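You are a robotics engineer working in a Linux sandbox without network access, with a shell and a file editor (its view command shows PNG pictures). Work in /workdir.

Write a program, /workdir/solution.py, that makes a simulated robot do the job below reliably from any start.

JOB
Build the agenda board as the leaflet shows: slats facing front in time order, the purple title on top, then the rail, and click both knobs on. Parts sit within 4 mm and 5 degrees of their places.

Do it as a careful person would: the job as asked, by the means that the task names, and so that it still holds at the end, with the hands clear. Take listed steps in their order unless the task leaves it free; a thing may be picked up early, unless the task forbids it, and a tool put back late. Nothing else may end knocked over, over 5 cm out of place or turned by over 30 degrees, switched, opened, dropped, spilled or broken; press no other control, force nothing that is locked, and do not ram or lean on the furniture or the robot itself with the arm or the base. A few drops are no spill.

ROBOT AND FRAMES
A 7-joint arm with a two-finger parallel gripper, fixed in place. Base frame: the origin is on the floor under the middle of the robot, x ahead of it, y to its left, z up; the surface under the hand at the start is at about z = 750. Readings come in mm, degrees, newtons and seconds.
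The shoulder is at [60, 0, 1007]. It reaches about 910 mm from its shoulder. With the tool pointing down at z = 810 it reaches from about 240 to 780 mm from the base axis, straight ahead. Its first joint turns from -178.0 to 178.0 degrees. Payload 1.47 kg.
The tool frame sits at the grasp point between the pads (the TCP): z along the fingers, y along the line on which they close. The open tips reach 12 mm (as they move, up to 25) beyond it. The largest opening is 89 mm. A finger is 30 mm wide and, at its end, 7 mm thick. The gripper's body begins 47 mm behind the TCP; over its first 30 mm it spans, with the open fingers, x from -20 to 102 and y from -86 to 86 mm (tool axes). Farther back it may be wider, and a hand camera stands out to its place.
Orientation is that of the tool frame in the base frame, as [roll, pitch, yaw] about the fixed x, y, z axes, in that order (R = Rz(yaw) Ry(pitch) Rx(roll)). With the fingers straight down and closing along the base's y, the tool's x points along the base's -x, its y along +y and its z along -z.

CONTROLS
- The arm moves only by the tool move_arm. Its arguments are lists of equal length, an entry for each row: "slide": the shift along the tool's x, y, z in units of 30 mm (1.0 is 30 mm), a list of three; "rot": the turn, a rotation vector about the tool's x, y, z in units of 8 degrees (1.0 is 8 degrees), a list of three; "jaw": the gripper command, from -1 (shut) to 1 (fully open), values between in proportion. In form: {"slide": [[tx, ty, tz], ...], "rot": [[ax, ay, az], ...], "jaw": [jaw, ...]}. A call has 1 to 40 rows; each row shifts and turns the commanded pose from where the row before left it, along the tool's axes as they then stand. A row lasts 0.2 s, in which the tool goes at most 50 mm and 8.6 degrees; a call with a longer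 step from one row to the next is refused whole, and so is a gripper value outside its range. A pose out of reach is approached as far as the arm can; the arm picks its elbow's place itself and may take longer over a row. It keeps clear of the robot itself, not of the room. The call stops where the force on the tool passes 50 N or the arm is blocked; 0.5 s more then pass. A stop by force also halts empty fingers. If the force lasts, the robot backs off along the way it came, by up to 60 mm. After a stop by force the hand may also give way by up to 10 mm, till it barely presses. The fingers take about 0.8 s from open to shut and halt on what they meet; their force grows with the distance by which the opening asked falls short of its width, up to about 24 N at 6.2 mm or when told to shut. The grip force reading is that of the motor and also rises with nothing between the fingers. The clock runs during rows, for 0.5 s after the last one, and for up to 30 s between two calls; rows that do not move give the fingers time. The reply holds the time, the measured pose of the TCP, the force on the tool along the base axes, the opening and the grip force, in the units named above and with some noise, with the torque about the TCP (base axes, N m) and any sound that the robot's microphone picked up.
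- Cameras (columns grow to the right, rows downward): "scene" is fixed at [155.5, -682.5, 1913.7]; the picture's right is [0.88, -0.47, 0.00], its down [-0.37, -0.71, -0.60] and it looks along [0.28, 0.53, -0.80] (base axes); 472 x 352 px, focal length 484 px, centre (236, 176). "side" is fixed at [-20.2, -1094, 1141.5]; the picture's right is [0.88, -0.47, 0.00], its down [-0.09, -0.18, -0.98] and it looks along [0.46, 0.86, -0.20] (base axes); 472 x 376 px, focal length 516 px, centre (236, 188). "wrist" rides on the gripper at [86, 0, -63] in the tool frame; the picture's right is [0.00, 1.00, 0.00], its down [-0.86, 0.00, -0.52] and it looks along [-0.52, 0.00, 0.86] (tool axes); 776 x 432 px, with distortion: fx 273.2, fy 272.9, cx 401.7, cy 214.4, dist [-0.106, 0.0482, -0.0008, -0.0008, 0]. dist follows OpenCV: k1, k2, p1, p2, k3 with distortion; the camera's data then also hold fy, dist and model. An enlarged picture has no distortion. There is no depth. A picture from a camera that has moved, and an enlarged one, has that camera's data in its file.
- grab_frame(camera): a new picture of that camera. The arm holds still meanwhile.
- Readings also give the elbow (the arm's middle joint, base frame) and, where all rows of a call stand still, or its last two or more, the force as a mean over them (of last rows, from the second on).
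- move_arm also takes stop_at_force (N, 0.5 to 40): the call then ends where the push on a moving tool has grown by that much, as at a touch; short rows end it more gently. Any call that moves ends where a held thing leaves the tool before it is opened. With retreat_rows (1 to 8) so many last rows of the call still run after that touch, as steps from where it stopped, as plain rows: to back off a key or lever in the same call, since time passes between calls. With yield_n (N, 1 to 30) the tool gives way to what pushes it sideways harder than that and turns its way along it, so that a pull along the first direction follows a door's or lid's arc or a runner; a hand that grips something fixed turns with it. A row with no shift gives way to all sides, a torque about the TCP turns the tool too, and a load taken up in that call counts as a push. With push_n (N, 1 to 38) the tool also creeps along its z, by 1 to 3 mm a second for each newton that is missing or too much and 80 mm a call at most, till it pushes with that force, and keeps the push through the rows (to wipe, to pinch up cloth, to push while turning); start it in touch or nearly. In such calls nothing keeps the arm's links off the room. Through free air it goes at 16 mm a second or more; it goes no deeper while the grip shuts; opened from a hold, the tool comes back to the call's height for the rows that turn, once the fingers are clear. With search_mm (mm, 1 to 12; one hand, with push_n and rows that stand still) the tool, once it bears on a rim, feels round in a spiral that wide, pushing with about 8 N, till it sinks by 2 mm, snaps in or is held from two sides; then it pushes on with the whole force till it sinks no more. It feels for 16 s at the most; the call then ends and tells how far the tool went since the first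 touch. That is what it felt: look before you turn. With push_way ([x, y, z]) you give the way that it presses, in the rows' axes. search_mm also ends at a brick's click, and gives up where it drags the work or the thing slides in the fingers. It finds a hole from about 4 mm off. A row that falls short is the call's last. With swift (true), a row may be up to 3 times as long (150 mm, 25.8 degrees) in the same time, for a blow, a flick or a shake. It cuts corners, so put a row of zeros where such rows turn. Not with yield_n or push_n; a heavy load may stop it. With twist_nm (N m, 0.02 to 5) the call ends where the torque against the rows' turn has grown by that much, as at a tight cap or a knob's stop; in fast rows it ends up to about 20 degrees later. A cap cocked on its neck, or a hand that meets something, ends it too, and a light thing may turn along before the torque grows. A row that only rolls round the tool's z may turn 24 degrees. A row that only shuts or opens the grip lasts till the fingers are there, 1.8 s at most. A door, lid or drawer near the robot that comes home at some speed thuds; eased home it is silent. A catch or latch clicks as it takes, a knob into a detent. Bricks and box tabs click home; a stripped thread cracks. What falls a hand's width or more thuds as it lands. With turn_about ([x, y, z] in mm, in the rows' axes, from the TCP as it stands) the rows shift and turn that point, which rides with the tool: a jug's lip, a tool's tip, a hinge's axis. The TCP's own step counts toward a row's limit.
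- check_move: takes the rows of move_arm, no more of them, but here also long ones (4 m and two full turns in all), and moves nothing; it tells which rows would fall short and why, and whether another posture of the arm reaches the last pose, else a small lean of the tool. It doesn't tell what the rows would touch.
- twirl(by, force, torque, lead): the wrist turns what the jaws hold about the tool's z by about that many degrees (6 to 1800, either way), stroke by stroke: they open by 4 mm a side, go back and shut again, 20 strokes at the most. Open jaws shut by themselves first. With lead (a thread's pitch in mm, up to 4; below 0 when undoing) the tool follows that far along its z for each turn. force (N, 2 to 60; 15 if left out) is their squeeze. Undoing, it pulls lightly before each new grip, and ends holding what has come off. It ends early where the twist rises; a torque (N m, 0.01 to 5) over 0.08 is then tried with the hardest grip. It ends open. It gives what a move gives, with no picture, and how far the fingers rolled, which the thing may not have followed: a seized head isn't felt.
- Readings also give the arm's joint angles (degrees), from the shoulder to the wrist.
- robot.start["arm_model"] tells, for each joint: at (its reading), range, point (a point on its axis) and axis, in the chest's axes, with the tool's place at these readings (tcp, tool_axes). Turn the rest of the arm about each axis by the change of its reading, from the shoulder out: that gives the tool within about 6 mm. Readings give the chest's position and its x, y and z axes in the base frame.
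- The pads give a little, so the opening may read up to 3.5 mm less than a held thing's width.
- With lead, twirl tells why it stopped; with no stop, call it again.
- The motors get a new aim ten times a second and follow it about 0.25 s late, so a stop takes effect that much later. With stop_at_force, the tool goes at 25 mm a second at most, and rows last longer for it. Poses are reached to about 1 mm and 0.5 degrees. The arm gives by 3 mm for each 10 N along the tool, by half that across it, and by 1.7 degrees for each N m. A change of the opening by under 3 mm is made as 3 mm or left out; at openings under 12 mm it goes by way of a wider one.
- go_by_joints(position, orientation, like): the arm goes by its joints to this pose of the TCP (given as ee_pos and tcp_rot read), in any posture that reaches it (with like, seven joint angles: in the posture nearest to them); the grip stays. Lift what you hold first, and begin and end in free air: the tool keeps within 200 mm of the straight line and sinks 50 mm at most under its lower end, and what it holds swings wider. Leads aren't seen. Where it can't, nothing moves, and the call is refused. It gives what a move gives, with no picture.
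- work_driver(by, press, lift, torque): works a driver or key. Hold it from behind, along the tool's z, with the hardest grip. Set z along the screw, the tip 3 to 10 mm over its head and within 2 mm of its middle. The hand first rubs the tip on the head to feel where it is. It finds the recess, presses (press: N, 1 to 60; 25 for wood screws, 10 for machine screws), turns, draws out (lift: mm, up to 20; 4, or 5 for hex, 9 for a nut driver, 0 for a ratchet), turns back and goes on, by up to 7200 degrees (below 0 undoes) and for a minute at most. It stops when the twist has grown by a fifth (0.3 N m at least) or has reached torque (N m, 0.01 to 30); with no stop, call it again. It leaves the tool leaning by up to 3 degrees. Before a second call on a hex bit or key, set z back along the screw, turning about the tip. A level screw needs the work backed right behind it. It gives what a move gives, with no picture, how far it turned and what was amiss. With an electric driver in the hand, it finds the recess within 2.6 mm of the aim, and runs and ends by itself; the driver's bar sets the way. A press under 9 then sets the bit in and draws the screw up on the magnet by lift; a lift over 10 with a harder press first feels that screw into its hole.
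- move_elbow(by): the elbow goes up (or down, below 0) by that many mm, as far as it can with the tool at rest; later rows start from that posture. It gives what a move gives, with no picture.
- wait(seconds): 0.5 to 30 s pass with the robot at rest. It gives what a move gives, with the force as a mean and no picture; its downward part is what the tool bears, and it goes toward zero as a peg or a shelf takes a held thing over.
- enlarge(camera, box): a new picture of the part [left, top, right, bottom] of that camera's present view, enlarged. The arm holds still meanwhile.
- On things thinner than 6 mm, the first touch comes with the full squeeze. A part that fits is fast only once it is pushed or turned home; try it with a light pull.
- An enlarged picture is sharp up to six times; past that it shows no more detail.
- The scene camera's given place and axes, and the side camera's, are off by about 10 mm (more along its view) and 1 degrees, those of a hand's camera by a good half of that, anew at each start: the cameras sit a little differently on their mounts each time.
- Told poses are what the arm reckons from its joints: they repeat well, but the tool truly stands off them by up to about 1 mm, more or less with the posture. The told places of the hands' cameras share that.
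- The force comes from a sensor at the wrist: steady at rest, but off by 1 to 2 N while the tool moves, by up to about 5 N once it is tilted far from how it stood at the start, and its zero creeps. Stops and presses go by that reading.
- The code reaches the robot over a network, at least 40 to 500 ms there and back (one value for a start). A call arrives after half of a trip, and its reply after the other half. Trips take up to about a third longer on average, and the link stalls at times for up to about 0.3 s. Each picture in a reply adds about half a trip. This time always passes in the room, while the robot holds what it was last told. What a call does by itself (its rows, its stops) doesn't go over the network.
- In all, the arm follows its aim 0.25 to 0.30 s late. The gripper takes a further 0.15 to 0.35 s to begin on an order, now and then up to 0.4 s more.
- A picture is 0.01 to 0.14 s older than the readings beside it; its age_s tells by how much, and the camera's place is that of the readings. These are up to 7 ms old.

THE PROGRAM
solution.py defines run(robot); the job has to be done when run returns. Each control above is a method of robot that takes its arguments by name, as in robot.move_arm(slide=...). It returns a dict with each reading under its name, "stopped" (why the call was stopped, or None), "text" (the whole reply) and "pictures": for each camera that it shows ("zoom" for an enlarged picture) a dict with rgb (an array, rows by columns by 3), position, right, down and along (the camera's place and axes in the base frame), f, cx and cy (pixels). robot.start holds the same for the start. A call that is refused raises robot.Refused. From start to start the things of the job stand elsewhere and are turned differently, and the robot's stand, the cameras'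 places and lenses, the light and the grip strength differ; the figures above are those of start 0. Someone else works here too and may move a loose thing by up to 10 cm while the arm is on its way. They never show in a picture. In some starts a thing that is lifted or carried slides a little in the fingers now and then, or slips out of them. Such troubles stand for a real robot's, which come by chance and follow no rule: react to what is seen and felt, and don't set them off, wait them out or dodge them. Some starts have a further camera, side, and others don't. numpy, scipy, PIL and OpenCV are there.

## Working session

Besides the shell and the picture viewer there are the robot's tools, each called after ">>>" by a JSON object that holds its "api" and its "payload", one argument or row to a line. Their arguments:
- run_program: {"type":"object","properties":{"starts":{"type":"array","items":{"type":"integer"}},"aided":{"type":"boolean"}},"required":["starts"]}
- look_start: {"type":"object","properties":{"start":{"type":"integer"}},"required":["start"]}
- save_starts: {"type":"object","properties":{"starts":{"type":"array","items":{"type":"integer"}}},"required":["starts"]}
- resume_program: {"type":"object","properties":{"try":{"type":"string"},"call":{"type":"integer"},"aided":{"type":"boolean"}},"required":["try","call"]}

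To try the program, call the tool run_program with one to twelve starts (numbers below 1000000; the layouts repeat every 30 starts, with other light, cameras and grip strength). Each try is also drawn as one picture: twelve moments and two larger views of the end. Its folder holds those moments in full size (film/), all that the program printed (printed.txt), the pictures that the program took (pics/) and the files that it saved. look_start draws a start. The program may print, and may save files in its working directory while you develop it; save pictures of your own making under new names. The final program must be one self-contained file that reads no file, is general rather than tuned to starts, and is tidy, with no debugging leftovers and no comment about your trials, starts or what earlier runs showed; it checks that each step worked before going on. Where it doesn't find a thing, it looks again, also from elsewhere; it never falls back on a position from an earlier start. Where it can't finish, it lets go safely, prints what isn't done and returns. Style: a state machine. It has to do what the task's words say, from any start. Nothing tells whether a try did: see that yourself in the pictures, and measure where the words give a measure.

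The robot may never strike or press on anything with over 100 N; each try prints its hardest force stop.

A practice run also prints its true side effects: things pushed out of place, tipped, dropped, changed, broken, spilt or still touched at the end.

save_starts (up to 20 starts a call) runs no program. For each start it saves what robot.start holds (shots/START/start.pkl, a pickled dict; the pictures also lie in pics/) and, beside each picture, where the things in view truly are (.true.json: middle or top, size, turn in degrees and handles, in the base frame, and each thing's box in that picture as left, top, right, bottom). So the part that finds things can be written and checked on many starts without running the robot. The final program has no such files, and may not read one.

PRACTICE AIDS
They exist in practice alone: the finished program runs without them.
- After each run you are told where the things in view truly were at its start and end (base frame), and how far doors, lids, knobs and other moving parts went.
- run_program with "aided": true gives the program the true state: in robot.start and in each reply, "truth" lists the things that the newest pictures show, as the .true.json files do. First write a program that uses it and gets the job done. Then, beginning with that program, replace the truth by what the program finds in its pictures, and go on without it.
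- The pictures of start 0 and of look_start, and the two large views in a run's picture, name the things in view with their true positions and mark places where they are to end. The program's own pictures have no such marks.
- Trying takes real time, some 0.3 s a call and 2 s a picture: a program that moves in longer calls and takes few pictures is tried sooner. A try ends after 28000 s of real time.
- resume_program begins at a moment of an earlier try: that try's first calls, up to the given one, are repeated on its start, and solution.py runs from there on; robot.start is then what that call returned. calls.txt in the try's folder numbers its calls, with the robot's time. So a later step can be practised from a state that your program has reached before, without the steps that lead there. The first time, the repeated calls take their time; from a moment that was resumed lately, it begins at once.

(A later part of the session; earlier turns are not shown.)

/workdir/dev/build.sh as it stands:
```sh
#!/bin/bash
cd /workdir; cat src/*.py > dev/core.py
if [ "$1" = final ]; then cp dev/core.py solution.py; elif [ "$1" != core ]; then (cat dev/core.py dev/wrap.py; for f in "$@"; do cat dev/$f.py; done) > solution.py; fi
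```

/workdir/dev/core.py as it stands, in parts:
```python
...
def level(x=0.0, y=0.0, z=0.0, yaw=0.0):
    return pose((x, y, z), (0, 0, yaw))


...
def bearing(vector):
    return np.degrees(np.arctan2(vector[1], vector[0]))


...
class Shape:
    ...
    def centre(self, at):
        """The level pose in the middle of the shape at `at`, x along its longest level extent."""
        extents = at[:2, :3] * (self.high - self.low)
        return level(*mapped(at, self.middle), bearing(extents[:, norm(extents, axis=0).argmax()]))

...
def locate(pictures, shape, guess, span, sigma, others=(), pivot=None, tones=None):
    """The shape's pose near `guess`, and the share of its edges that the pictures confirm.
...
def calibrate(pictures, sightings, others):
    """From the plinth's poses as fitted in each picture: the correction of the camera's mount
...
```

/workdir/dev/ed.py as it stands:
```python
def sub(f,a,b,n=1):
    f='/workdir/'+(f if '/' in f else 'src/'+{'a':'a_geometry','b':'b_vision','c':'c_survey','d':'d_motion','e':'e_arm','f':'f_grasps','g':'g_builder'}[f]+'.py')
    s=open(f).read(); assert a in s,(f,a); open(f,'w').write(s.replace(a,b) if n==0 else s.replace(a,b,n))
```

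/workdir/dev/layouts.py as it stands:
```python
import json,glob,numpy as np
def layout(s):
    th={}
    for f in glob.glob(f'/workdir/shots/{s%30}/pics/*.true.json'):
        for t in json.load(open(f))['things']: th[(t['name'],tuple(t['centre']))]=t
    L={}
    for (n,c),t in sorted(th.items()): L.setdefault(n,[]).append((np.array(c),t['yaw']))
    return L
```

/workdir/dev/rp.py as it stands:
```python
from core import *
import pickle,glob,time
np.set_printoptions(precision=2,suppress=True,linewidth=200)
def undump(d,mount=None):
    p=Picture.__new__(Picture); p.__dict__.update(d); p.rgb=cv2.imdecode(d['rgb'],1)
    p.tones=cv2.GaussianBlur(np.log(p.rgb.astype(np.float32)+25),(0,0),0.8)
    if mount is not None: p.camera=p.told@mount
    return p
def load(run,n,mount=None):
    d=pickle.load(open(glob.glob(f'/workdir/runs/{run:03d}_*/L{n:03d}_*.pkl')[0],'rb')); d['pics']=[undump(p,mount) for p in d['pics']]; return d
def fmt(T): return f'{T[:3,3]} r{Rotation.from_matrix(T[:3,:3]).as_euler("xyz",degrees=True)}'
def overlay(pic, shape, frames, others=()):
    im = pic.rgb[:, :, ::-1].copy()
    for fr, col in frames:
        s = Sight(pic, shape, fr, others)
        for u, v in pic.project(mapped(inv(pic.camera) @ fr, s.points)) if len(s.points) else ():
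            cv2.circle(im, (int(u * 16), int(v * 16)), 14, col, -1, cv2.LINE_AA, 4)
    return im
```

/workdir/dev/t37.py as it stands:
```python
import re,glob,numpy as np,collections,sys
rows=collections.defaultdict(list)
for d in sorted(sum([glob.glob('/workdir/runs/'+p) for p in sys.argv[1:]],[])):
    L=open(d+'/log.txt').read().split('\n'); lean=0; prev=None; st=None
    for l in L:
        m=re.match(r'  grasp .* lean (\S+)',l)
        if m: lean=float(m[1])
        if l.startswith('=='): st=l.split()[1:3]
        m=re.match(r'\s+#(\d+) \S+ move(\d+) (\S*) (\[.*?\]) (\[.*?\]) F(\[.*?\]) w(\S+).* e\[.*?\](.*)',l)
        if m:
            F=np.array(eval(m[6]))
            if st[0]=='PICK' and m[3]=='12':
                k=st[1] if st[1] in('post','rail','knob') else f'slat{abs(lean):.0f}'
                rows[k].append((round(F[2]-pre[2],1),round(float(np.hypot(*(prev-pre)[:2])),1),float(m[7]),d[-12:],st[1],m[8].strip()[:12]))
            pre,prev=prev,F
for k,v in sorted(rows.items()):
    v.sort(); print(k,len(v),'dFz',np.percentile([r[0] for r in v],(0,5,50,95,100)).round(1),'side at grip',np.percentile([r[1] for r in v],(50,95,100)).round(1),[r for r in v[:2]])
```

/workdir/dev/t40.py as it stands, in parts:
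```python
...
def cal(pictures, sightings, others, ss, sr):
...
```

View /workdir/tmp/a.png

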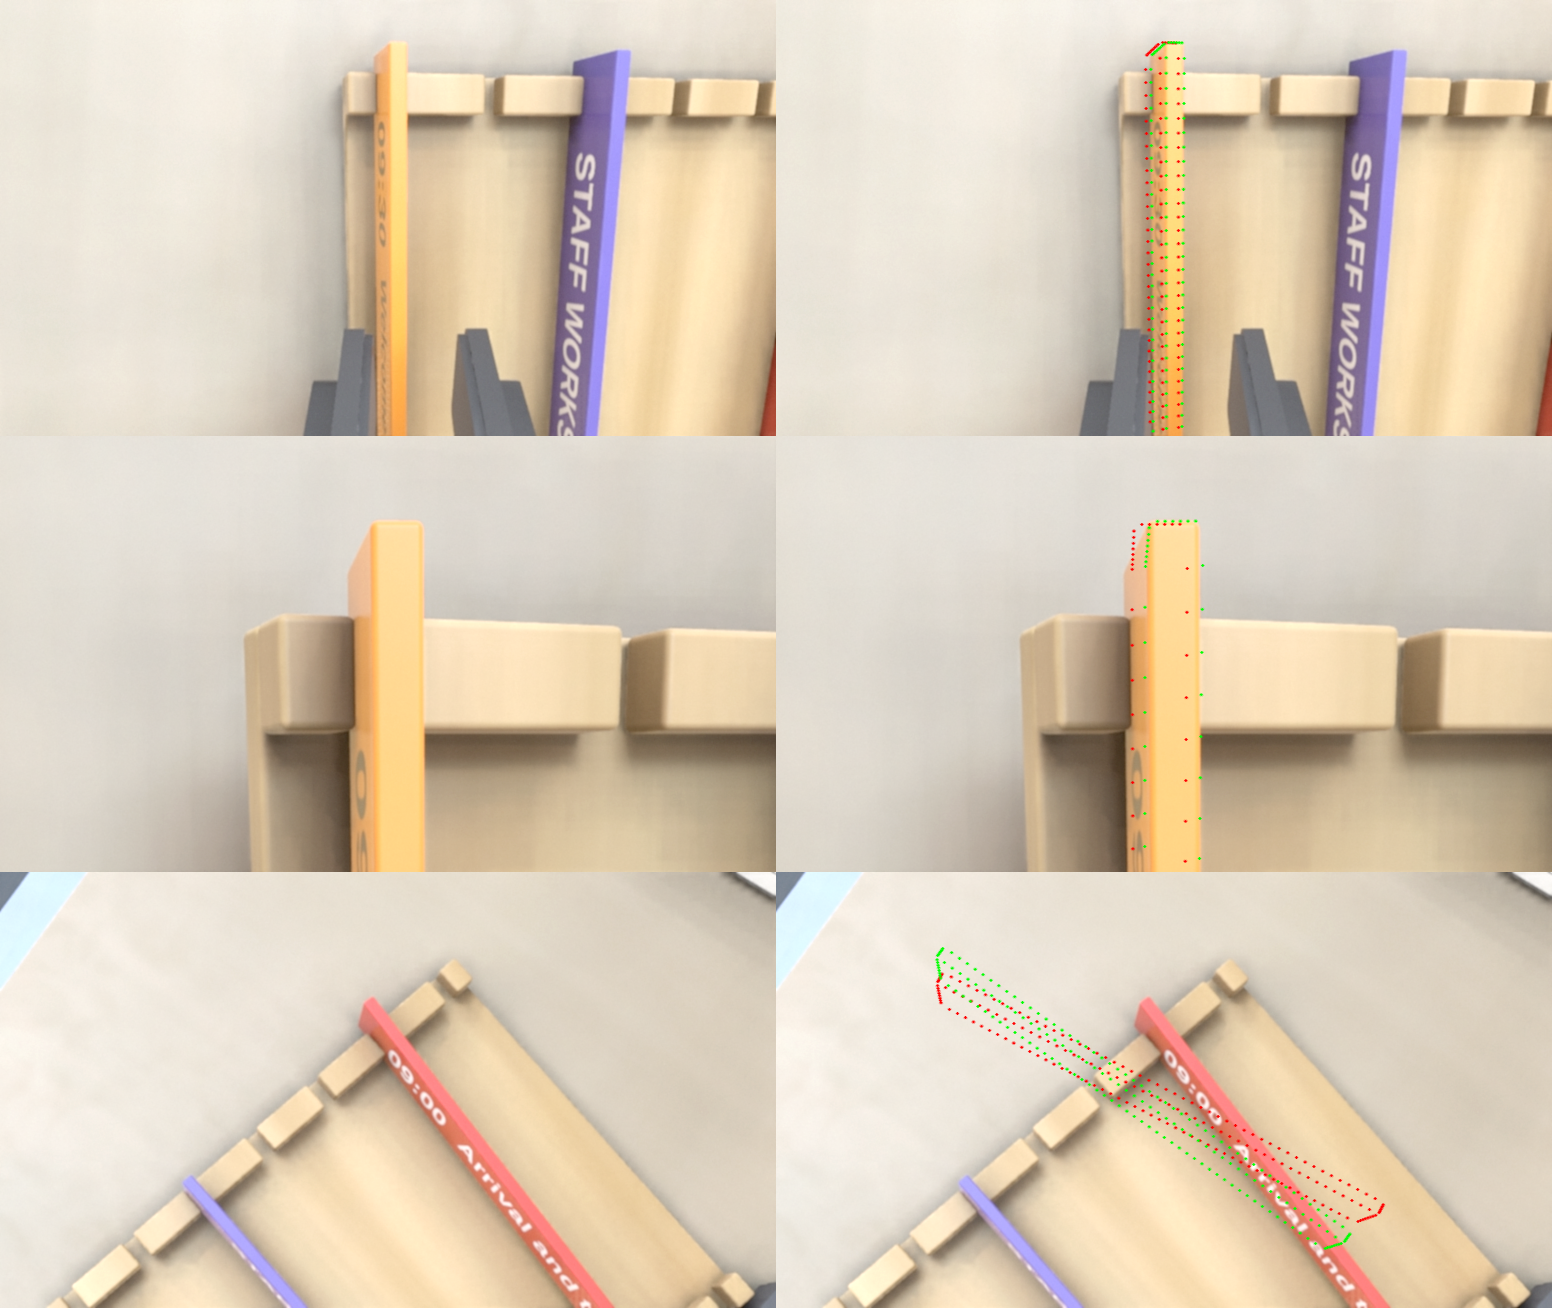

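View /workdir/runs/027_start120/film.png

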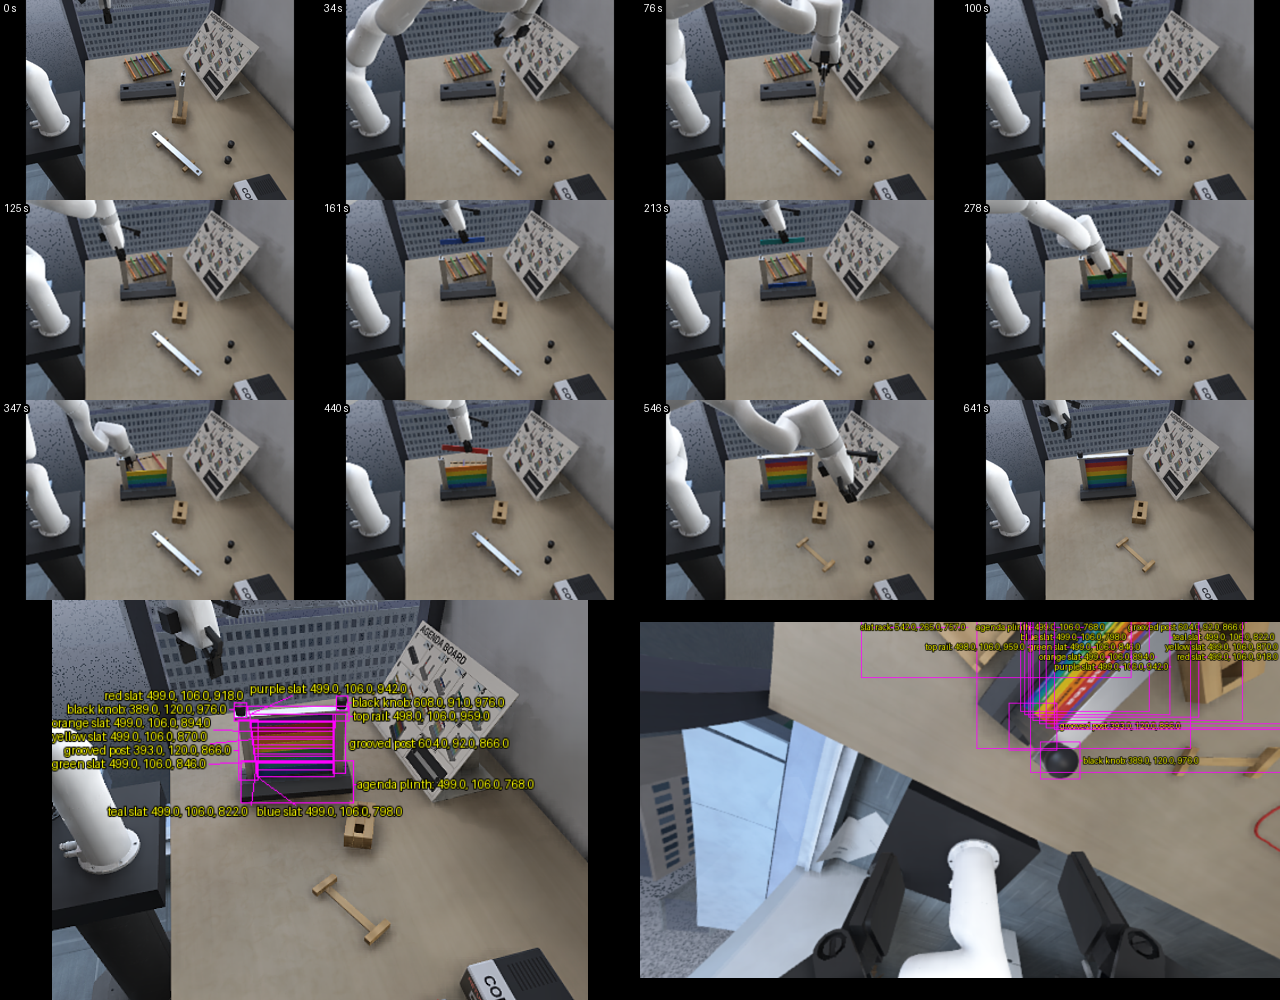

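```bash
cd /workdir/dev; cat t11.py; python3 t37.py '0[12]*'; grep -h "lean 1[269]\|lean -1[269]" ../runs/0[12]*/log.txt | sort | uniq -c | sort -rn | head -30;  grep -l "lean 1[269]\|lean -1[269]" ../runs/0[12]*/log.txt | tr '\n' ' '
```

```text
# dry run of the state machine with a fake robot and true poses
from core import *
import core, pickle, sys, time
from layouts import layout
np.set_printoptions(precision=0,suppress=True,linewidth=200)
class Fake:
    class Refused(Exception): pass
    def __init__(s,n):
        s.start=pickle.load(open(f'/workdir/shots/{n}/start.pkl','rb')); s.T=aimed(s.start['ee_pos'],180,0); s.w=89; s.worst=99; s.rows=0
        s.T[:3,:3]=Rotation.from_euler('xyz',s.start['tcp_rot'],degrees=True).as_matrix()
    def rep(s): return {'ee_pos':s.T[:3,3],'tcp_rot':Rotation.from_matrix(s.T[:3,:3]).as_euler('xyz',degrees=True),'width':s.w,'elbow':posture(s.T)[1],'joint angles':[0]*7,'stopped':None,'text':'','heard':'snap'}
    def move_arm(s,slide,rot,jaw,**k):
        for a,b in zip(slide,rot):
            assert norm(a)*30<=50 and norm(b)*8<=8.6
            s.T=s.T@pose(np.array(a)*30,np.array(b)*8); s.rows+=1
            sp=spare_reach(s.T[None])
            if sp<s.worst and s.b.state!='SURVEY': s.worst=sp; s.where=(s.b.state,s.b.step and s.b.step.name,s.T[:3,3].round(),round(float(stretch(s.T))))
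            if s.b.state=='DRAG' and k.get('stop_at_force')==3 and s.T[2,3]<s.b.touch[2,3]: return {**s.rep(),'stopped':'force'}
        s.w=(jaw[-1]+1)/2*89
        if s.w<1 and s.b.move: s.w=s.b.move.grasp.width
        return s.rep()
    def go_by_joints(s,position,orientation,like):
        s.T=pose(position); s.T[:3,:3]=Rotation.from_euler('xyz',orientation,degrees=True).as_matrix(); return s.rep()
class PV:
    def __init__(s,pts): s.pts=pts
    def clutter(s,near): return NOTHING
    def clearance(s,p):
        from scipy.spatial import cKDTree
        return cKDTree(s.pts).query(p[...,:2])[0]-5
class B(Builder):
    def survey(s):
        L=s.L; P=lambda n,z:[level(c[0],c[1],z,y) for c,y in L[n]]
        s.plinth=P('agenda plinth',750)[0]; s.plinth_seen=True; s.steps=leaflet_steps(s.plinth)
        s.leads={'post':P('grooved post',756),'rail':P('top rail',764),'knob':P('black knob',750),**{c:P(c+' slat',756) for c in SLAT_HUES}}
        pts=np.vstack([mapped(a,KINDS[n].shape.points) for n,v in s.leads.items() for a in v]+[mapped(s.plinth,PLINTH.points)]+[mapped(a,box_corners((-30,0,30),(-30,0,30),(0,))) for a in s.leads['post']])
        s.plan_view=PV(pts[:,:2]); s.table_edge=max(485,pts[:,1].max()+40)
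        s.arm.close_picture=lambda *a:None; s.arm.unfold(NEUTRAL); return State.FIND
    def measure(s,p,g,*a): return g
    def examine(s,lead): s.look_at(s.kind.shape,lead,35,azimuth(lead[:3,3])+180); return lead
    def measure_held(s,*a,**k): pass
    def align(s): return s.move.place
    def plan(s):
        r=super().plan(); m=s.move
        if m is None: return r
        g=m.grasp
        t=np.array([raised(g.tipped(m.source),h)@g.frame for h in (0,s.kind.lift)])
        if not m.direct or spare_reach(t)<6 or g.lean>4: s.notes.append(f"{s.step.name}{'' if m.direct else '*'}(t{np.degrees(np.arccos(-g.frame[2,2])):.0f} o{norm(g.frame[:2,3]):.0f} l{g.lean} sp{spare_reach(t):.0f})")
        return r
    def best_resting_place(s):
        t=time.time(); r=super().best_resting_place(); s.notes.append(f'@{r[:3,3]}z{r[2,2]:.0f} {time.time()-t:.1f}s'); return r
    def best_drag(s,at):
        t=time.time(); a,b=super().best_drag(at); s.touch=a
        s.notes.append(f'drag {b[:2,3]} t{np.degrees(np.arccos(-a[2,2])):.0f} {time.time()-t:.1f}s' if a is not None else 'nodrag'); return a,b
    def clutter_around(s,at): return NOTHING
    def measure_spread(s): pass
    def search(s,lead):
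        for side in (1,-1): s.look_at(s.kind.shape,lead,50,bearing(side*s.kind.shape.centre(lead)[:3,1]))
        return lead
for st in State:
    if st is not State.DONE:
        def w(f,n):
            def g(s): s.state=n; return f(s)
            return g
        setattr(B,st.name.lower(),w(getattr(B,st.name.lower()),st.name))
core.print=lambda *a:B.cur.notes.append('!'+a[0]) if 'built' not in a[0] else None
for n in () if __name__!='__main__' else map(int,sys.argv[1:]) if sys.argv[1:] else range(30):
    t=time.time(); r=Fake(n); b=B(r); r.b=b; b.L=layout(n); b.notes=[]; b.state=''; B.cur=b; b.run()
    print(n,f'{time.time()-t:.0f}s',*dict.fromkeys(b.notes),f'worst {r.worst:.0f} {r.where}' if r.worst<-2 else '',flush=True)
      4   grasp [-8.    0.   35.62] r[180. -20. 180.] lean 16 direct True
      3   grasp [-8.    0.   34.62] r[180. -20. 180.] lean 12 direct True
      1   grasp [-8.    0.   36.82] r[180. -20. 180.] lean 16 direct True
      1   grasp [-8.    0.   36.02] r[180. -20. 180.] lean 12 direct True
../runs/014_start17/log.txt ../runs/017_start77/log.txt ../runs/021_start107/log.txt ../runs/021_start113/log.txt ../runs/025_start11/log.txt ../runs/027_start120/log.txt Traceback (most recent call last):
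  File "/workdir/dev/t37.py", line 12, in <module>
    if st[0]=='PICK' and m[3]=='12':
       ~~^^^
TypeError: 'NoneType' object is not subscriptable
```

```bash
cd /workdir/dev; python3 t37.py '01[4-9]*' '02[0-7]*' 2>&1 | cut -c1-330; cp core.py /tmp/core_bak.py; (timeout 570 python3 t11.py $(seq 0 14) > ../tmp/dry_a.txt &  timeout 570 python3 t11.py $(seq 15 29) > ../tmp/dry_b.txt; wait); cat ../tmp/dry_a.txt ../tmp/dry_b.txt
```

```text
Traceback (most recent call last):
  File "/workdir/dev/t37.py", line 12, in <module>
    if st[0]=='PICK' and m[3]=='12':
       ~~^^^
TypeError: 'NoneType' object is not subscriptable
0 4s orange(t20 o8 l12 sp52) 
1 4s 
2 6s teal*(t8 o0 l0 sp54) @[ 420. -320.  750.]z1 0.9s 
3 6s blue*(t8 o0 l0 sp74) @[380.  40. 750.]z1 1.0s 
4 4s 
5 4s teal(t20 o8 l8 sp16) 
6 5s 
7 3s 
8 13s teal*(t30 o0 l0 sp51) @[ 540. -360.  750.]z1 0.8s yellow*(t20 o8 l0 sp80) @[ 540. -360.  750.]z1 0.7s red*(t20 o8 l0 sp53) 
9 4s 
10 7s teal*(t20 o8 l4 sp59) @[ 380. -120.  750.]z1 1.2s 
11 5s 
12 5s 
13 6s 
14 7s teal*(t8 o0 l8 sp11) @[ 380. -120.  750.]z1 0.6s 
15 3s 
16 3s teal(t20 o8 l8 sp16) 
17 4s teal(t20 o8 l16 sp1) red(t20 o8 l12 sp18) 
18 8s teal*(t8 o0 l4 sp17) @[ 620. -360.  750.]z1 1.1s yellow(t20 o8 l8 sp7) red*(t8 o0 l0 sp29) 
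19 4s 
20 8s teal*(t20 o8 l0 sp40) @[380.  40. 750.]z1 1.3s yellow(t20 o8 l8 sp15) red*(t20 o8 l0 sp68) @[380.  40. 750.]z1 1.2s 
21 3s teal(t20 o8 l8 sp63) 
22 4s teal(t20 o8 l-4 sp3) 
23 4s 
24 5s 
25 5s teal(t20 o8 l8 sp20) 
26 6s 
27 5s 
28 5s 
29 6s 
```

```bash
cd /workdir/dev; sed -i 's/or g.lean>4:/or abs(g.lean)>4:/' t11.py; sed -i 's/if st\[0\]==/if st and st[0]==/' t37.py; python3 t37.py '01[4-9]*' '02[0-7]*' 2>&1 | cut -c1-330; python3 - <<'E'
from ed import sub
sub('f','for lean in (0, 4, -4, 8, -8, 12, -12, 16, -16, 19, -19)]','for lean in (0, 4, -4, 8, -8)]')
E
./build.sh core; (timeout 570 python3 t11.py $(seq 0 14) > ../tmp/dry_a.txt &  timeout 570 python3 t11.py $(seq 15 29) > ../tmp/dry_b.txt; wait); cat ../tmp/dry_a.txt ../tmp/dry_b.txt | grep '('
```

```text
Traceback (most recent call last):
  File "/workdir/dev/t37.py", line 4, in <module>
    L=open(d+'/log.txt').read().split('\n'); lean=0; prev=None; st=None
      ~~~~^^^^^^^^^^^^^^
FileNotFoundError: [Errno 2] No such file or directory: '/workdir/runs/022_start104/log.txt'
0 3s green(t20 o8 l-8 sp72) orange(t25 o18 l8 sp46) 
1 3s orange(t20 o8 l-8 sp61) 
2 6s teal*(t8 o0 l0 sp54) @[ 420. -320.  750.]z1 1.1s 
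3 7s blue*(t8 o0 l0 sp74) @[380.  40. 750.]z1 1.2s 
4 3s red(t16 o2 l-8 sp93) 
5 4s teal(t20 o8 l8 sp16) 
8 14s teal*(t30 o0 l0 sp51) @[ 540. -360.  750.]z1 0.9s yellow*(t20 o8 l0 sp80) @[ 540. -360.  750.]z1 1.0s red*(t20 o8 l0 sp53) @[ 540. -360.  750.]z1 0.8s 
10 6s teal*(t20 o8 l4 sp59) @[ 380. -120.  750.]z1 0.8s 
13 4s red(t16 o2 l-8 sp21) 
14 6s teal*(t8 o0 l8 sp11) @[ 380. -120.  750.]z1 0.8s 
16 4s teal(t20 o8 l8 sp16) 
17 5s drag [-104.  -60.] t45 1.0s red(t20 o8 l8 sp0) 
18 8s teal*(t8 o0 l4 sp17) @[ 620. -360.  750.]z1 1.3s yellow(t20 o8 l8 sp7) red*(t8 o0 l0 sp29) 
20 8s teal*(t20 o8 l0 sp40) @[380.  40. 750.]z1 1.3s yellow(t20 o8 l8 sp15) red*(t20 o8 l0 sp68) @[380.  40. 750.]z1 1.4s 
21 3s teal(t20 o8 l8 sp63) 
22 4s teal(t20 o8 l-4 sp3) 
25 4s teal(t20 o8 l8 sp20) 
```

```bash
cd /workdir/dev; sed -i "s/^    L=open/    if not glob.glob(d+'\/log.txt'): continue\n    L=open/" t37.py; python3 t37.py '01[4-9]*' '02[0-7]*' 2>&1 | cut -c1-330
```

```text
knob 160 dFz [-1.4 -0.7 -0.3  0.1  0.5] side at grip [0.1 0.5 0.8] [(np.float64(-1.4), 0.2, 24.8, 's/024_start3', 'knob', ''), (np.float64(-1.0), 0.5, 24.5, '027_start110', 'knob', '')]
post 163 dFz [-1.8 -1.6 -1.3 -0.9 -0.8] side at grip [0.2 0.5 0.9] [(np.float64(-1.8), 0.2, 17.9, '/019_start68', 'post', ''), (np.float64(-1.7), 0.1, 18.1, '/015_start33', 'post', '')]
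rail 83 dFz [-1.8 -1.5 -1.2 -0.9 -0.5] side at grip [0.2 0.5 0.9] [(np.float64(-1.8), 0.5, 22.1, '021_start110', 'rail', ''), (np.float64(-1.6), 0.2, 22.0, '/014_start17', 'rail', '')]
slat0 421 dFz [-1.4 -0.8 -0.4  0.   0.5] side at grip [0.2 0.7 1.6] [(np.float64(-1.4), 0.3, 4.9, '/014_start21', 'teal', ''), (np.float64(-1.2), 0.2, 4.8, '/017_start80', 'teal', '')]
slat12 4 dFz [-4.  -3.4 -0.2  0.1  0.1] side at grip [0.4 0.6 0.6] [(np.float64(-4.0), 0.5, 6.4, '027_start120', 'orange', ''), (np.float64(-0.3), 0.3, 4.8, '/014_start17', 'red', '')]
slat16 5 dFz [-2.4 -2.  -0.5 -0.2 -0.1] side at grip [0.6 2.2 2.6] [(np.float64(-2.4), 0.4, 5.1, '021_start113', 'yellow', ''), (np.float64(-0.6), 0.8, 5.2, '021_start107', 'teal', '')]
slat4 123 dFz [-1.  -0.9 -0.4 -0.1  0.1] side at grip [0.3 0.9 1.6] [(np.float64(-1.0), 0.2, 4.8, '021_start106', 'yellow', ''), (np.float64(-1.0), 0.5, 4.9, '/027_start68', 'blue', '')]
slat8 28 dFz [-0.9 -0.7 -0.4 -0.1 -0.1] side at grip [0.4 1.2 2.2] [(np.float64(-0.9), 0.7, 5.3, '/017_start65', 'teal', ''), (np.float64(-0.7), 0.1, 4.8, '/025_start13', 'red', '')]
```

```bash
cd /workdir/runs; grep -v "^   #\|route\|print\|spot" 027_start119/log.txt | cut -c1-170 | sed -n 8,90p
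```

```text
  calib [ 2.43 -6.47 -6.89] [-0.5  -0.09 -1.67] [519.36  21.81 750.03] r[-0.   -0.   88.07] 0.8
== FIND post call 16 real 79
   ?? text out of reach, approached as far as the arm can: row 1
  L005_POST sup 0.78 d [-7.62 11.98  0.24] r [ 0.1   0.07 -6.14] at [ 730.98 -229.89  756.24] r[  0.1    0.08 118.87] 4.4s
  L006_POST sup 0.52 d [-7.68 11.91  0.28] r [ 0.1   0.06 -6.68] at [ 731.06 -229.89  756.28] r[ -0.1   -0.07 -61.68] 4.7s
  L007_POST sup 0.79 d [ 7.44 -4.4   0.43] r [ 0.1  -0.14 -4.97] at [ 703.05 -176.15  756.43] r[  0.11  -0.13 -59.96] 4.1s
  L008_POST sup 0.43 d [ 8.26 -4.31 -0.02] r [ 0.08 -0.12 -6.65] at [ 703.55 -176.78  755.98] r[ -0.09   0.12 118.36] 5.1s
== PLAN post call 23 real 111
  grasp [  0.     0.   188.62] r[180. -20.   0.] lean 0.0 direct True
== PICK post call 23 real 112
  L009_POST sup 0.55 d [ 0.55 -4.51  0.31] r [ 0.34 -0.12 -5.  ] at [ 700.08 -178.81  756.74] r[  0.45  -0.24 -64.96] 3.8s
!! TROUBLE PICK the post is no longer there
== RECOVER post call 26 real 120
== FIND post call 26 real 120
  L010_POST sup 0.81 d [ 0.09 -0.12  0.4 ] r [-0.18  0.04  0.31] at [ 731.37 -229.65  756.64] r[ -0.08   0.11 119.17] 4.8s
  L011_POST sup 0.55 d [ 0.05 -0.06  0.14] r [-0.18  0.13  0.82] at [ 731.42 -229.86  756.38] r[  0.08  -0.2  -60.31] 5.5s
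  L012_POST sup 0.84 d [0.12 0.15 0.65] r [ 0.09  0.   -0.44] at [ 703.38 -176.09  757.08] r[  0.2   -0.13 -60.4 ] 3.3s
  L013_POST sup 0.46 d [0.11 0.16 0.1 ] r [ 0.13 -0.06 -0.23] at [ 703.5  -176.14  756.54] r[ -0.23   0.19 119.81] 2.5s
== PLAN post call 31 real 143
  grasp [  0.     0.   188.62] r[180. -20.  90.] lean 0.0 direct True
== PICK post call 31 real 143
  L014_POST sup 0.85 d [-2.37  0.65  0.07] r [-0.28 -0.1   0.22] at [ 702.41 -174.12  757.15] r[ -0.08  -0.23 -60.18] 1.3s
== GAUGE post call 37 real 152
  L015_POST sup 0.63 d [-0.9   0.97  1.08] r [ 0.08  0.72 -0.06] at [ 703.88 -174.4   794.88] r[  0.64  -0.18 -60.22] 0.5s
  L016_POST sup 0.86 d [-0.1   1.11 13.65] r [ 0.29 -0.23 -0.12] at [ 701.63 -175.14  782.3 ] r[ -0.31   0.02 -60.16] 1.2s
  L017_POST sup 0.66 d [-0.68  0.92  1.56] r [ 0.14  0.42 -0.08] at [ 703.68 -174.49  793.83] r[  0.5   -0.17 -60.2 ] 1.1s
== CARRY post call 40 real 159
== INSERT post call 42 real 162
  L018_POST sup 0.90 d [0.44 0.41 0.36] r [ 0.08 -0.08 -0.16] at [482.9  129.09 810.09] r[  0.02  -0.   -91.36] 1.6s
  L019_PLINTH sup 1.00 d [ 6.38 -0.88  1.18] r [-0.02  0.01 -0.27] at [525.23  20.94 751.25] r[ -0.01  -0.02 -92.2 ] 0.3s
== RELEASE post call 48 real 174
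  L020_POST sup 0.89 d [ 0.5  -0.14 -0.72] r [-0.28 -0.12 -0.15] at [529.99 125.55 759.3 ] r[  0.08  -0.32 -91.78] 0.5s
== CHECK post call 52 real 178
  L021_POST sup 0.56 d [-1.1   5.26 -0.67] r [ 0.06 -0.17  0.45] at [528.32 128.36 756.86] r[  0.06  -0.17 -91.48] 0.3s
  L022_POST sup 0.44 d [-1.03  0.43 -0.09] r [-0.05  0.08 -0.32] at [523.3  128.91 757.44] r[ -0.05   0.08 -92.25] 0.3s
  L023_POST sup 0.36 d [-5.03  3.25  0.06] r [-0.08 -0.1  -1.31] at [526.19 132.5  757.59] r[ -0.07  -0.1  -93.23] 0.6s
!! TROUBLE CHECK the post doesn't show in its place
== RECOVER post call 59 real 186
== FIND post call 59 real 186
  L024_POST sup 0.57 d [ 0.62  1.01 -0.24] r [ 0.  -0.  -0.3] at [ 730.19 -229.6   756.4 ] r[ -0.08   0.11 118.88] 0.6s
  L025_POST sup 0.57 d [ 0.05  0.03 -0.05] r [-0.    0.   -0.21] at [ 730.14 -229.57  756.35] r[ -0.08   0.11 118.67] 0.8s
  L026_POST sup 0.72 d [-0.03  0.09  0.18] r [-0.  0.  0.] at [ 730.07 -229.64  756.53] r[ -0.08   0.11 118.67] 0.4s
  L027_POST sup 0.43 d [-0.67 -0.   -0.04] r [-0.  0.  0.] at [ 730.46 -230.16  756.31] r[ -0.08   0.11 118.67] 0.3s
  L028_POST sup 0.50 d [ 0.69 -1.04 -4.21] r [0.   0.   0.91] at [ 731.7  -228.43  752.39] r[  0.     0.   120.08] 1.1s
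  L029_POST sup 0.52 d [ 0.07 -0.06 -0.  ] r [0.   0.   0.51] at [ 731.72 -228.34  752.39] r[  0.     0.   120.59] 0.5s
  L030_POST sup 0.55 d [0.16 0.02 0.09] r [0. 0. 0.] at [ 731.63 -228.2   752.48] r[  0.     0.   120.59] 0.2s
  L031_POST sup 0.60 d [-0.59 -0.05  0.11] r [0. 0. 0.] at [ 732.07 -228.82  752.49] r[  0.     0.   120.59] 0.2s
  L032_POST sup 0.30 d [ 1.96  2.76 -4.68] r [0.   0.   1.81] at [ 730.77 -232.91  751.92] r[   0.      0.   -149.02] 1.2s
  L033_POST sup 0.30 d [-0.01 -0.03  0.05] r [0.   0.   0.03] at [ 730.77 -232.87  751.98] r[   0.      0.   -148.98] 0.6s
  L034_POST sup 0.27 d [-0.03 -0.02 -0.01] r [0. 0. 0.] at [ 730.78 -232.85  751.97] r[   0.      0.   -148.98] 0.2s
  L035_POST sup 0.32 d [0.   0.01 0.  ] r [0. 0. 0.] at [ 730.77 -232.89  751.98] r[   0.      0.   -148.98] 0.2s
  L036_POST sup 0.48 d [-0.67 -0.99 -0.91] r [ 0.    0.   -0.05] at [ 729.95 -229.44  755.69] r[  0.     0.   -60.87] 1.8s
  L037_POST sup 0.46 d [-0.01 -0.16  0.81] r [ 0.    0.   -0.65] at [ 729.81 -229.51  756.51] r[  0.     0.   -61.52] 0.6s
  L038_POST sup 0.59 d [ 0.02 -0.12  0.19] r [0. 0. 0.] at [ 729.71 -229.58  756.7 ] r[  0.     0.   -61.52] 0.2s
  L039_POST sup 0.42 d [ 0.86  0.31 -0.1 ] r [0. 0. 0.] at [ 730.49 -230.12  756.41] r[  0.     0.   -61.52] 0.2s
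  L040_POST sup 0.30 d [ 4.59 -3.12 -2.46] r [0.   0.   1.95] at [ 736.66 -230.03  754.14] r[ 0.    0.   31.13] 2.1s
  L041_POST sup 0.30 d [-0.01  0.    0.01] r [ 0.    0.   -0.03] at [ 736.65 -230.03  754.15] r[ 0.   0.  31.1] 0.5s
  L042_POST sup 0.34 d [-0.02 -0.    0.03] r [0. 0. 0.] at [ 736.64 -230.04  754.18] r[ 0.   0.  31.1] 0.2s
  L043_POST sup 0.29 d [ 0.38 -0.72 -0.03] r [0. 0. 0.] at [ 737.35 -230.45  754.12] r[ 0.   0.  31.1] 0.2s
  L044_POST sup 0.62 d [-1.48  5.44  5.  ] r [-0.    0.    0.69] at [528.41 129.05 762.53] r[  0.     0.   -91.24] 0.8s
  L045_POST sup 0.66 d [-0.06  1.58 -3.86] r [-0.    0.    0.55] at [529.99 129.07 758.67] r[  0.     0.   -90.69] 0.6s
  L046_POST sup 0.81 d [1.29 0.   0.02] r [ 0. -0. -0.] at [529.98 127.78 758.68] r[  0.     0.   -90.69] 0.2s
  L047_POST sup 0.82 d [-0.05 -0.13  0.23] r [ 0. -0. -0.] at [529.85 129.13 758.9 ] r[  0.     0.   -90.69] 0.2s
  L048_POST sup 0.66 d [-1.51  7.    1.01] r [0.   0.   0.98] at [529.97 129.03 758.54] r[  0.     0.   -90.95] 1.3s
  L049_POST sup 0.65 d [-0.05  0.02  0.11] r [0.   0.   0.23] at [529.99 129.08 758.65] r[  0.     0.   -90.71] 0.6s
  L050_POST sup 0.82 d [1.29 0.   0.02] r [0. 0. 0.] at [529.97 127.78 758.67] r[  0.     0.   -90.71] 0.2s
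  L051_POST sup 0.82 d [-0.05 -0.13  0.22] r [0. 0. 0.] at [529.86 129.13 758.87] r[  0.     0.   -90.71] 0.1s
  L052_POST sup 0.33 d [ 8.85  0.72 -6.81] r [  0.     0.   -31.75] at [531.8  128.17 750.72] r[  0.     0.   -33.68] 1.4s
  L053_POST sup 0.34 d [ 0.13  0.05 -0.49] r [ 0.    0.   -0.18] at [531.94 128.14 750.22] r[  0.     0.   -33.87] 1.2s
  L054_POST sup 0.30 d [-0.    0.01  0.02] r [0. 0. 0.] at [531.94 128.15 750.24] r[  0.     0.   -33.87] 0.4s
  L055_POST sup 0.39 d [ 0.01  0.01 -0.01] r [0. 0. 0.] at [531.95 128.14 750.21] r[  0.     0.   -33.87] 0.3s
  L056_POST sup 0.47 d [ 1.12 -6.71  0.74] r [ 0.    0.   -1.48] at [529.67 128.64 758.27] r[ 0.    0.   86.59] 1.4s
  L057_POST sup 0.48 d [ 0.   -0.01  0.04] r [0.   0.   0.07] at [529.68 128.64 758.31] r[ 0.    0.   86.66] 0.9s
  L058_POST sup 0.47 d [-0.18 -0.11  0.01] r [0. 0. 0.] at [529.77 128.46 758.32] r[ 0.    0.   86.66] 0.2s
  L059_POST sup 0.48 d [0.02 0.08 0.11] r [0. 0. 0.] at [529.6  128.67 758.42] r[ 0.    0.   86.66] 0.3s
  L060_POST sup 0.28 d [-2.63 -4.83 -4.46] r [ 0.    0.   12.79] at [525.71 132.49 753.07] r[   0.      0.   -169.14] 1.7s
  L061_POST sup 0.33 d [-3.21  0.38  1.12] r [0.   0.   0.67] at [528.94 132.71 754.19] r[   0.      0.   -168.47] 0.6s
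  L062_POST sup 0.27 d [0.07 0.29 0.03] r [ 0.  0. -0.] at [528.93 132.41 754.21] r[   0.      0.   -168.47] 0.2s
  L063_POST sup 0.37 d [ 0.   -0.02  0.03] r [ 0.  0. -0.] at [528.93 132.74 754.22] r[   0.      0.   -168.47] 0.2s
  L064_POST sup 0.24 d [2.   3.34 3.09] r [ 0.    0.   -3.43] at [450.39 334.38 759.09] r[  0.     0.   100.75] 0.6s
  L065_POST sup 0.23 d [-0.03  0.08  0.17] r [ 0.   0.  -0.4] at [450.32 334.34 759.26] r[  0.     0.   100.34] 0.5s
  L066_POST sup 0.38 d [-0.03  0.02  0.03] r [0. 0. 0.] at [450.31 334.31 759.28] r[  0.     0.   100.34] 0.4s
  L067_POST sup 0.04 d [ 0.09 -0.02 -0.  ] r [0. 0. 0.] at [450.31 334.43 759.26] r[  0.     0.   100.34] 0.3s
```

```bash
cd /workdir/dev; cat layouts.py; cat > t41.py <<'E'
from t40 import *
from layouts import layout
part=int(sys.argv[1]); seen=set(); rows=[]
runs=[]
for r in sorted(glob.glob('/workdir/runs/0*_start*'),reverse=True):
    n=int(r.split('start')[1]); fs=[f'{r}/L00{k}_PLINTH.pkl' for k in (1,2,3,4)]
    if n in seen or not all(map(os.path.exists,fs)) or int(os.path.basename(r)[:3])<17: continue
    seen.add(n); runs.append((r,n,fs))
for r,n,fs in runs[part::2]:
    ds=[pickle.load(open(f,'rb')) for f in fs]
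    if min(d['sup'] for d in ds)<0.6: continue
    pics=[undump(d['pics'][0]) for d in ds]; sg=[d['at'] for d in ds]; L=layout(n%30)
    mounts=[calibrate(pics,sg,NOTHING)[0]]+[cal(pics,sg,NOTHING,*v)[0] for v in ((0.4,0.1),(0.5,0.2),(0.7,0.3))]
    st=None; tests=[]; names=set()
    for l in open(r+'/log.txt'):
        if l.startswith('=='): st=l.split()[1:3]
        m=re.match(r'  (L\d+_(POST|SLAT|RAIL)) sup (\S+)',l)
        if m and st[0]=='FIND' and float(m[3])>0.75 and st[1] in('post','rail','blue','teal') and st[1] not in names and (m[2]=='POST')==(st[1]=='post'):
            names.add(st[1]); tests.append((st[1],m[1]))
    E=[]
    for name,f in tests:
        d=pickle.load(open(f'{r}/{f}.pkl','rb')); sh=getattr(core,d['shape']); e=[]
        T=np.array([c[:2] for c,y in L[{'post':'grooved post','rail':'top rail'}.get(name,name+' slat')]])
        for m in mounts:
            p=undump(d['pics'][0]); g=p.told@m@inv(p.camera)@d['at']; p.camera=p.told@m
            g=level(*g[:2,3],d['guess'][2,3],bearing(g[:3,0]))
            at,s=locate([p],sh,g,(2,2,0,0,0,0),d['sigma'],d['others'],sh.centre(g))
            e.append((norm(T-at[:2,3],axis=1).min(),s))
        if e[0][0]<15: E.append(e)
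    E=np.array(E); rows.append(E); print(n,np.sqrt((E[...,0]**2).mean(axis=0)),E[...,1].mean(axis=0),flush=True)
rows=np.concatenate(rows); print('ALL',np.sqrt((rows[...,0]**2).mean(axis=0)),np.median(rows[...,0],axis=0),rows[...,1].mean(axis=0))
E
(timeout 560 python3 t41.py 0 > ../tmp/c0.txt 2>&1 & timeout 560 python3 t41.py 1 > ../tmp/c1.txt 2>&1; wait); cat ../tmp/c0.txt ../tmp/c1.txt
```

```text
import json,glob,numpy as np
def layout(s):
    th={}
    for f in glob.glob(f'/workdir/shots/{s%30}/pics/*.true.json'):
        for t in json.load(open(f))['things']: th[(t['name'],tuple(t['centre']))]=t
    L={}
    for (n,c),t in sorted(th.items()): L.setdefault(n,[]).append((np.array(c),t['yaw']))
    return L
68 [1.18 1.15 1.09 1.01] [0.92 0.92 0.92 0.92]
119 [8.49 5.97 4.15 3.54] [0.78 0.8  0.77 0.77]
117 [1.69 1.61 1.61 1.62] [0.92 0.92 0.92 0.92]
115 [1.28 1.24 1.18 1.13] [0.82 0.84 0.85 0.84]
110 [0.82 0.74 0.63 0.56] [0.87 0.85 0.85 0.85]
104 [0.55 0.52 0.48 0.5 ] [0.89 0.9  0.9  0.9 ]
9 [2.6  2.67 2.84 3.04] [0.88 0.89 0.88 0.89]
4 [1.07 1.26 1.43 1.62] [0.91 0.91 0.91 0.91]
11 [1.13 1.16 1.15 1.2 ] [0.89 0.89 0.9  0.9 ]
Traceback (most recent call last):
  File "/workdir/dev/t41.py", line 30, in <module>
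    E=np.array(E); rows.append(E); print(n,np.sqrt((E[...,0]**2).mean(axis=0)),E[...,1].mean(axis=0),flush=True)
                                                    ~^^^^^^^
IndexError: index 0 is out of bounds for axis 0 with size 0
120 [0.94 0.84 0.89 1.  ] [0.87 0.88 0.9  0.9 ]
118 [0.5  0.47 0.44 0.4 ] [0.91 0.91 0.9  0.9 ]
116 [1.49 1.67 1.51 1.56] [0.83 0.83 0.84 0.84]
114 [0.79 0.97 1.04 1.06] [0.89 0.89 0.89 0.89]
108 [1.2  1.32 1.43 1.57] [0.94 0.94 0.94 0.94]
100 [1.01 1.04 1.07 1.1 ] [0.93 0.93 0.93 0.93]
7 [1.52 1.64 1.84 2.13] [0.89 0.84 0.83 0.83]
13 [2.74 2.67 2.3  2.1 ] [0.92 0.92 0.92 0.92]
1 [1.37 1.35 1.35 1.4 ] [0.88 0.88 0.88 0.88]
Traceback (most recent call last):
  File "/workdir/dev/t41.py", line 30, in <module>
    E=np.array(E); rows.append(E); print(n,np.sqrt((E[...,0]**2).mean(axis=0)),E[...,1].mean(axis=0),flush=True)
                                                    ~^^^^^^^
IndexError: index 0 is out of bounds for axis 0 with size 0
```

```bash
cd /workdir/dev; sed -i 's/^    E=np.array(E); rows/    if not E: continue\n    E=np.array(E); rows/' t41.py; (timeout 570 python3 t41.py 0 > ../tmp/c0.txt 2>&1 & timeout 570 python3 t41.py 1 > ../tmp/c1.txt 2>&1; wait); tail -n +10 ../tmp/c0.txt ../tmp/c1.txt | cut -d']' -f1,2
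```

```text
==> ../tmp/c0.txt <==
112 [0.73 0.75 0.74 0.74] [0.9  0.89 0.87 0.86
109 [1.21 1.26 1.3  1.39] [0.89 0.84 0.8  0.76
106 [1.82 1.95 2.09 2.22] [0.94 0.95 0.9  0.87
102 [0.64 0.63 0.67 0.74] [0.94 0.93 0.93 0.93
65 [1.25 1.29 1.27 1.28] [0.8  0.79 0.8  0.8 
62 [1.04 0.96 0.93 0.97] [0.9 0.9 0.9 0.9
84 [1.26 1.33 0.99 0.83] [0.94 0.78 0.87 0.94
78 [1.21 1.19 1.28 1.41] [0.87 0.87 0.87 0.87
66 [0.77 0.66 0.51 0.4 ] [0.92 0.92 0.92 0.91
61 [1.91 1.91 1.71 1.48] [0.89 0.89 0.89 0.87
ALL [1.67 1.5  1.39 1.39] [0.97 0.92 0.98 0.95

==> ../tmp/c1.txt <==
113 [0.85 1.17 1.34 1.49] [0.9  0.9  0.91 0.91
111 [1.1  1.18 1.38 1.69] [0.91 0.91 0.91 0.89
107 [0.83 0.83 0.95 1.13] [0.92 0.92 0.92 0.92
105 [0.32 0.39 0.38 0.35] [0.94 0.96 0.97 0.97
101 [1.64 1.64 1.64 1.67] [0.88 0.89 0.89 0.89
64 [1.55 1.44 1.48 1.6 ] [0.92 0.94 0.94 0.94
103 [3.14 3.05 3.03 2.8 ] [0.84 0.82 0.82 0.82
80 [1.53 1.53 1.51 1.53] [0.9 0.9 0.9 0.9
77 [0.86 0.71 0.54 0.39] [0.9 0.9 0.9 0.9
63 [4.1  3.84 3.58 3.46] [0.86 0.84 0.82 0.82
60 [0.97 0.9  1.16 1.48] [0.89 0.89 0.89 0.88
ALL [1.53 1.52 1.52 1.57] [1.13 1.11 1.31 1.41
```

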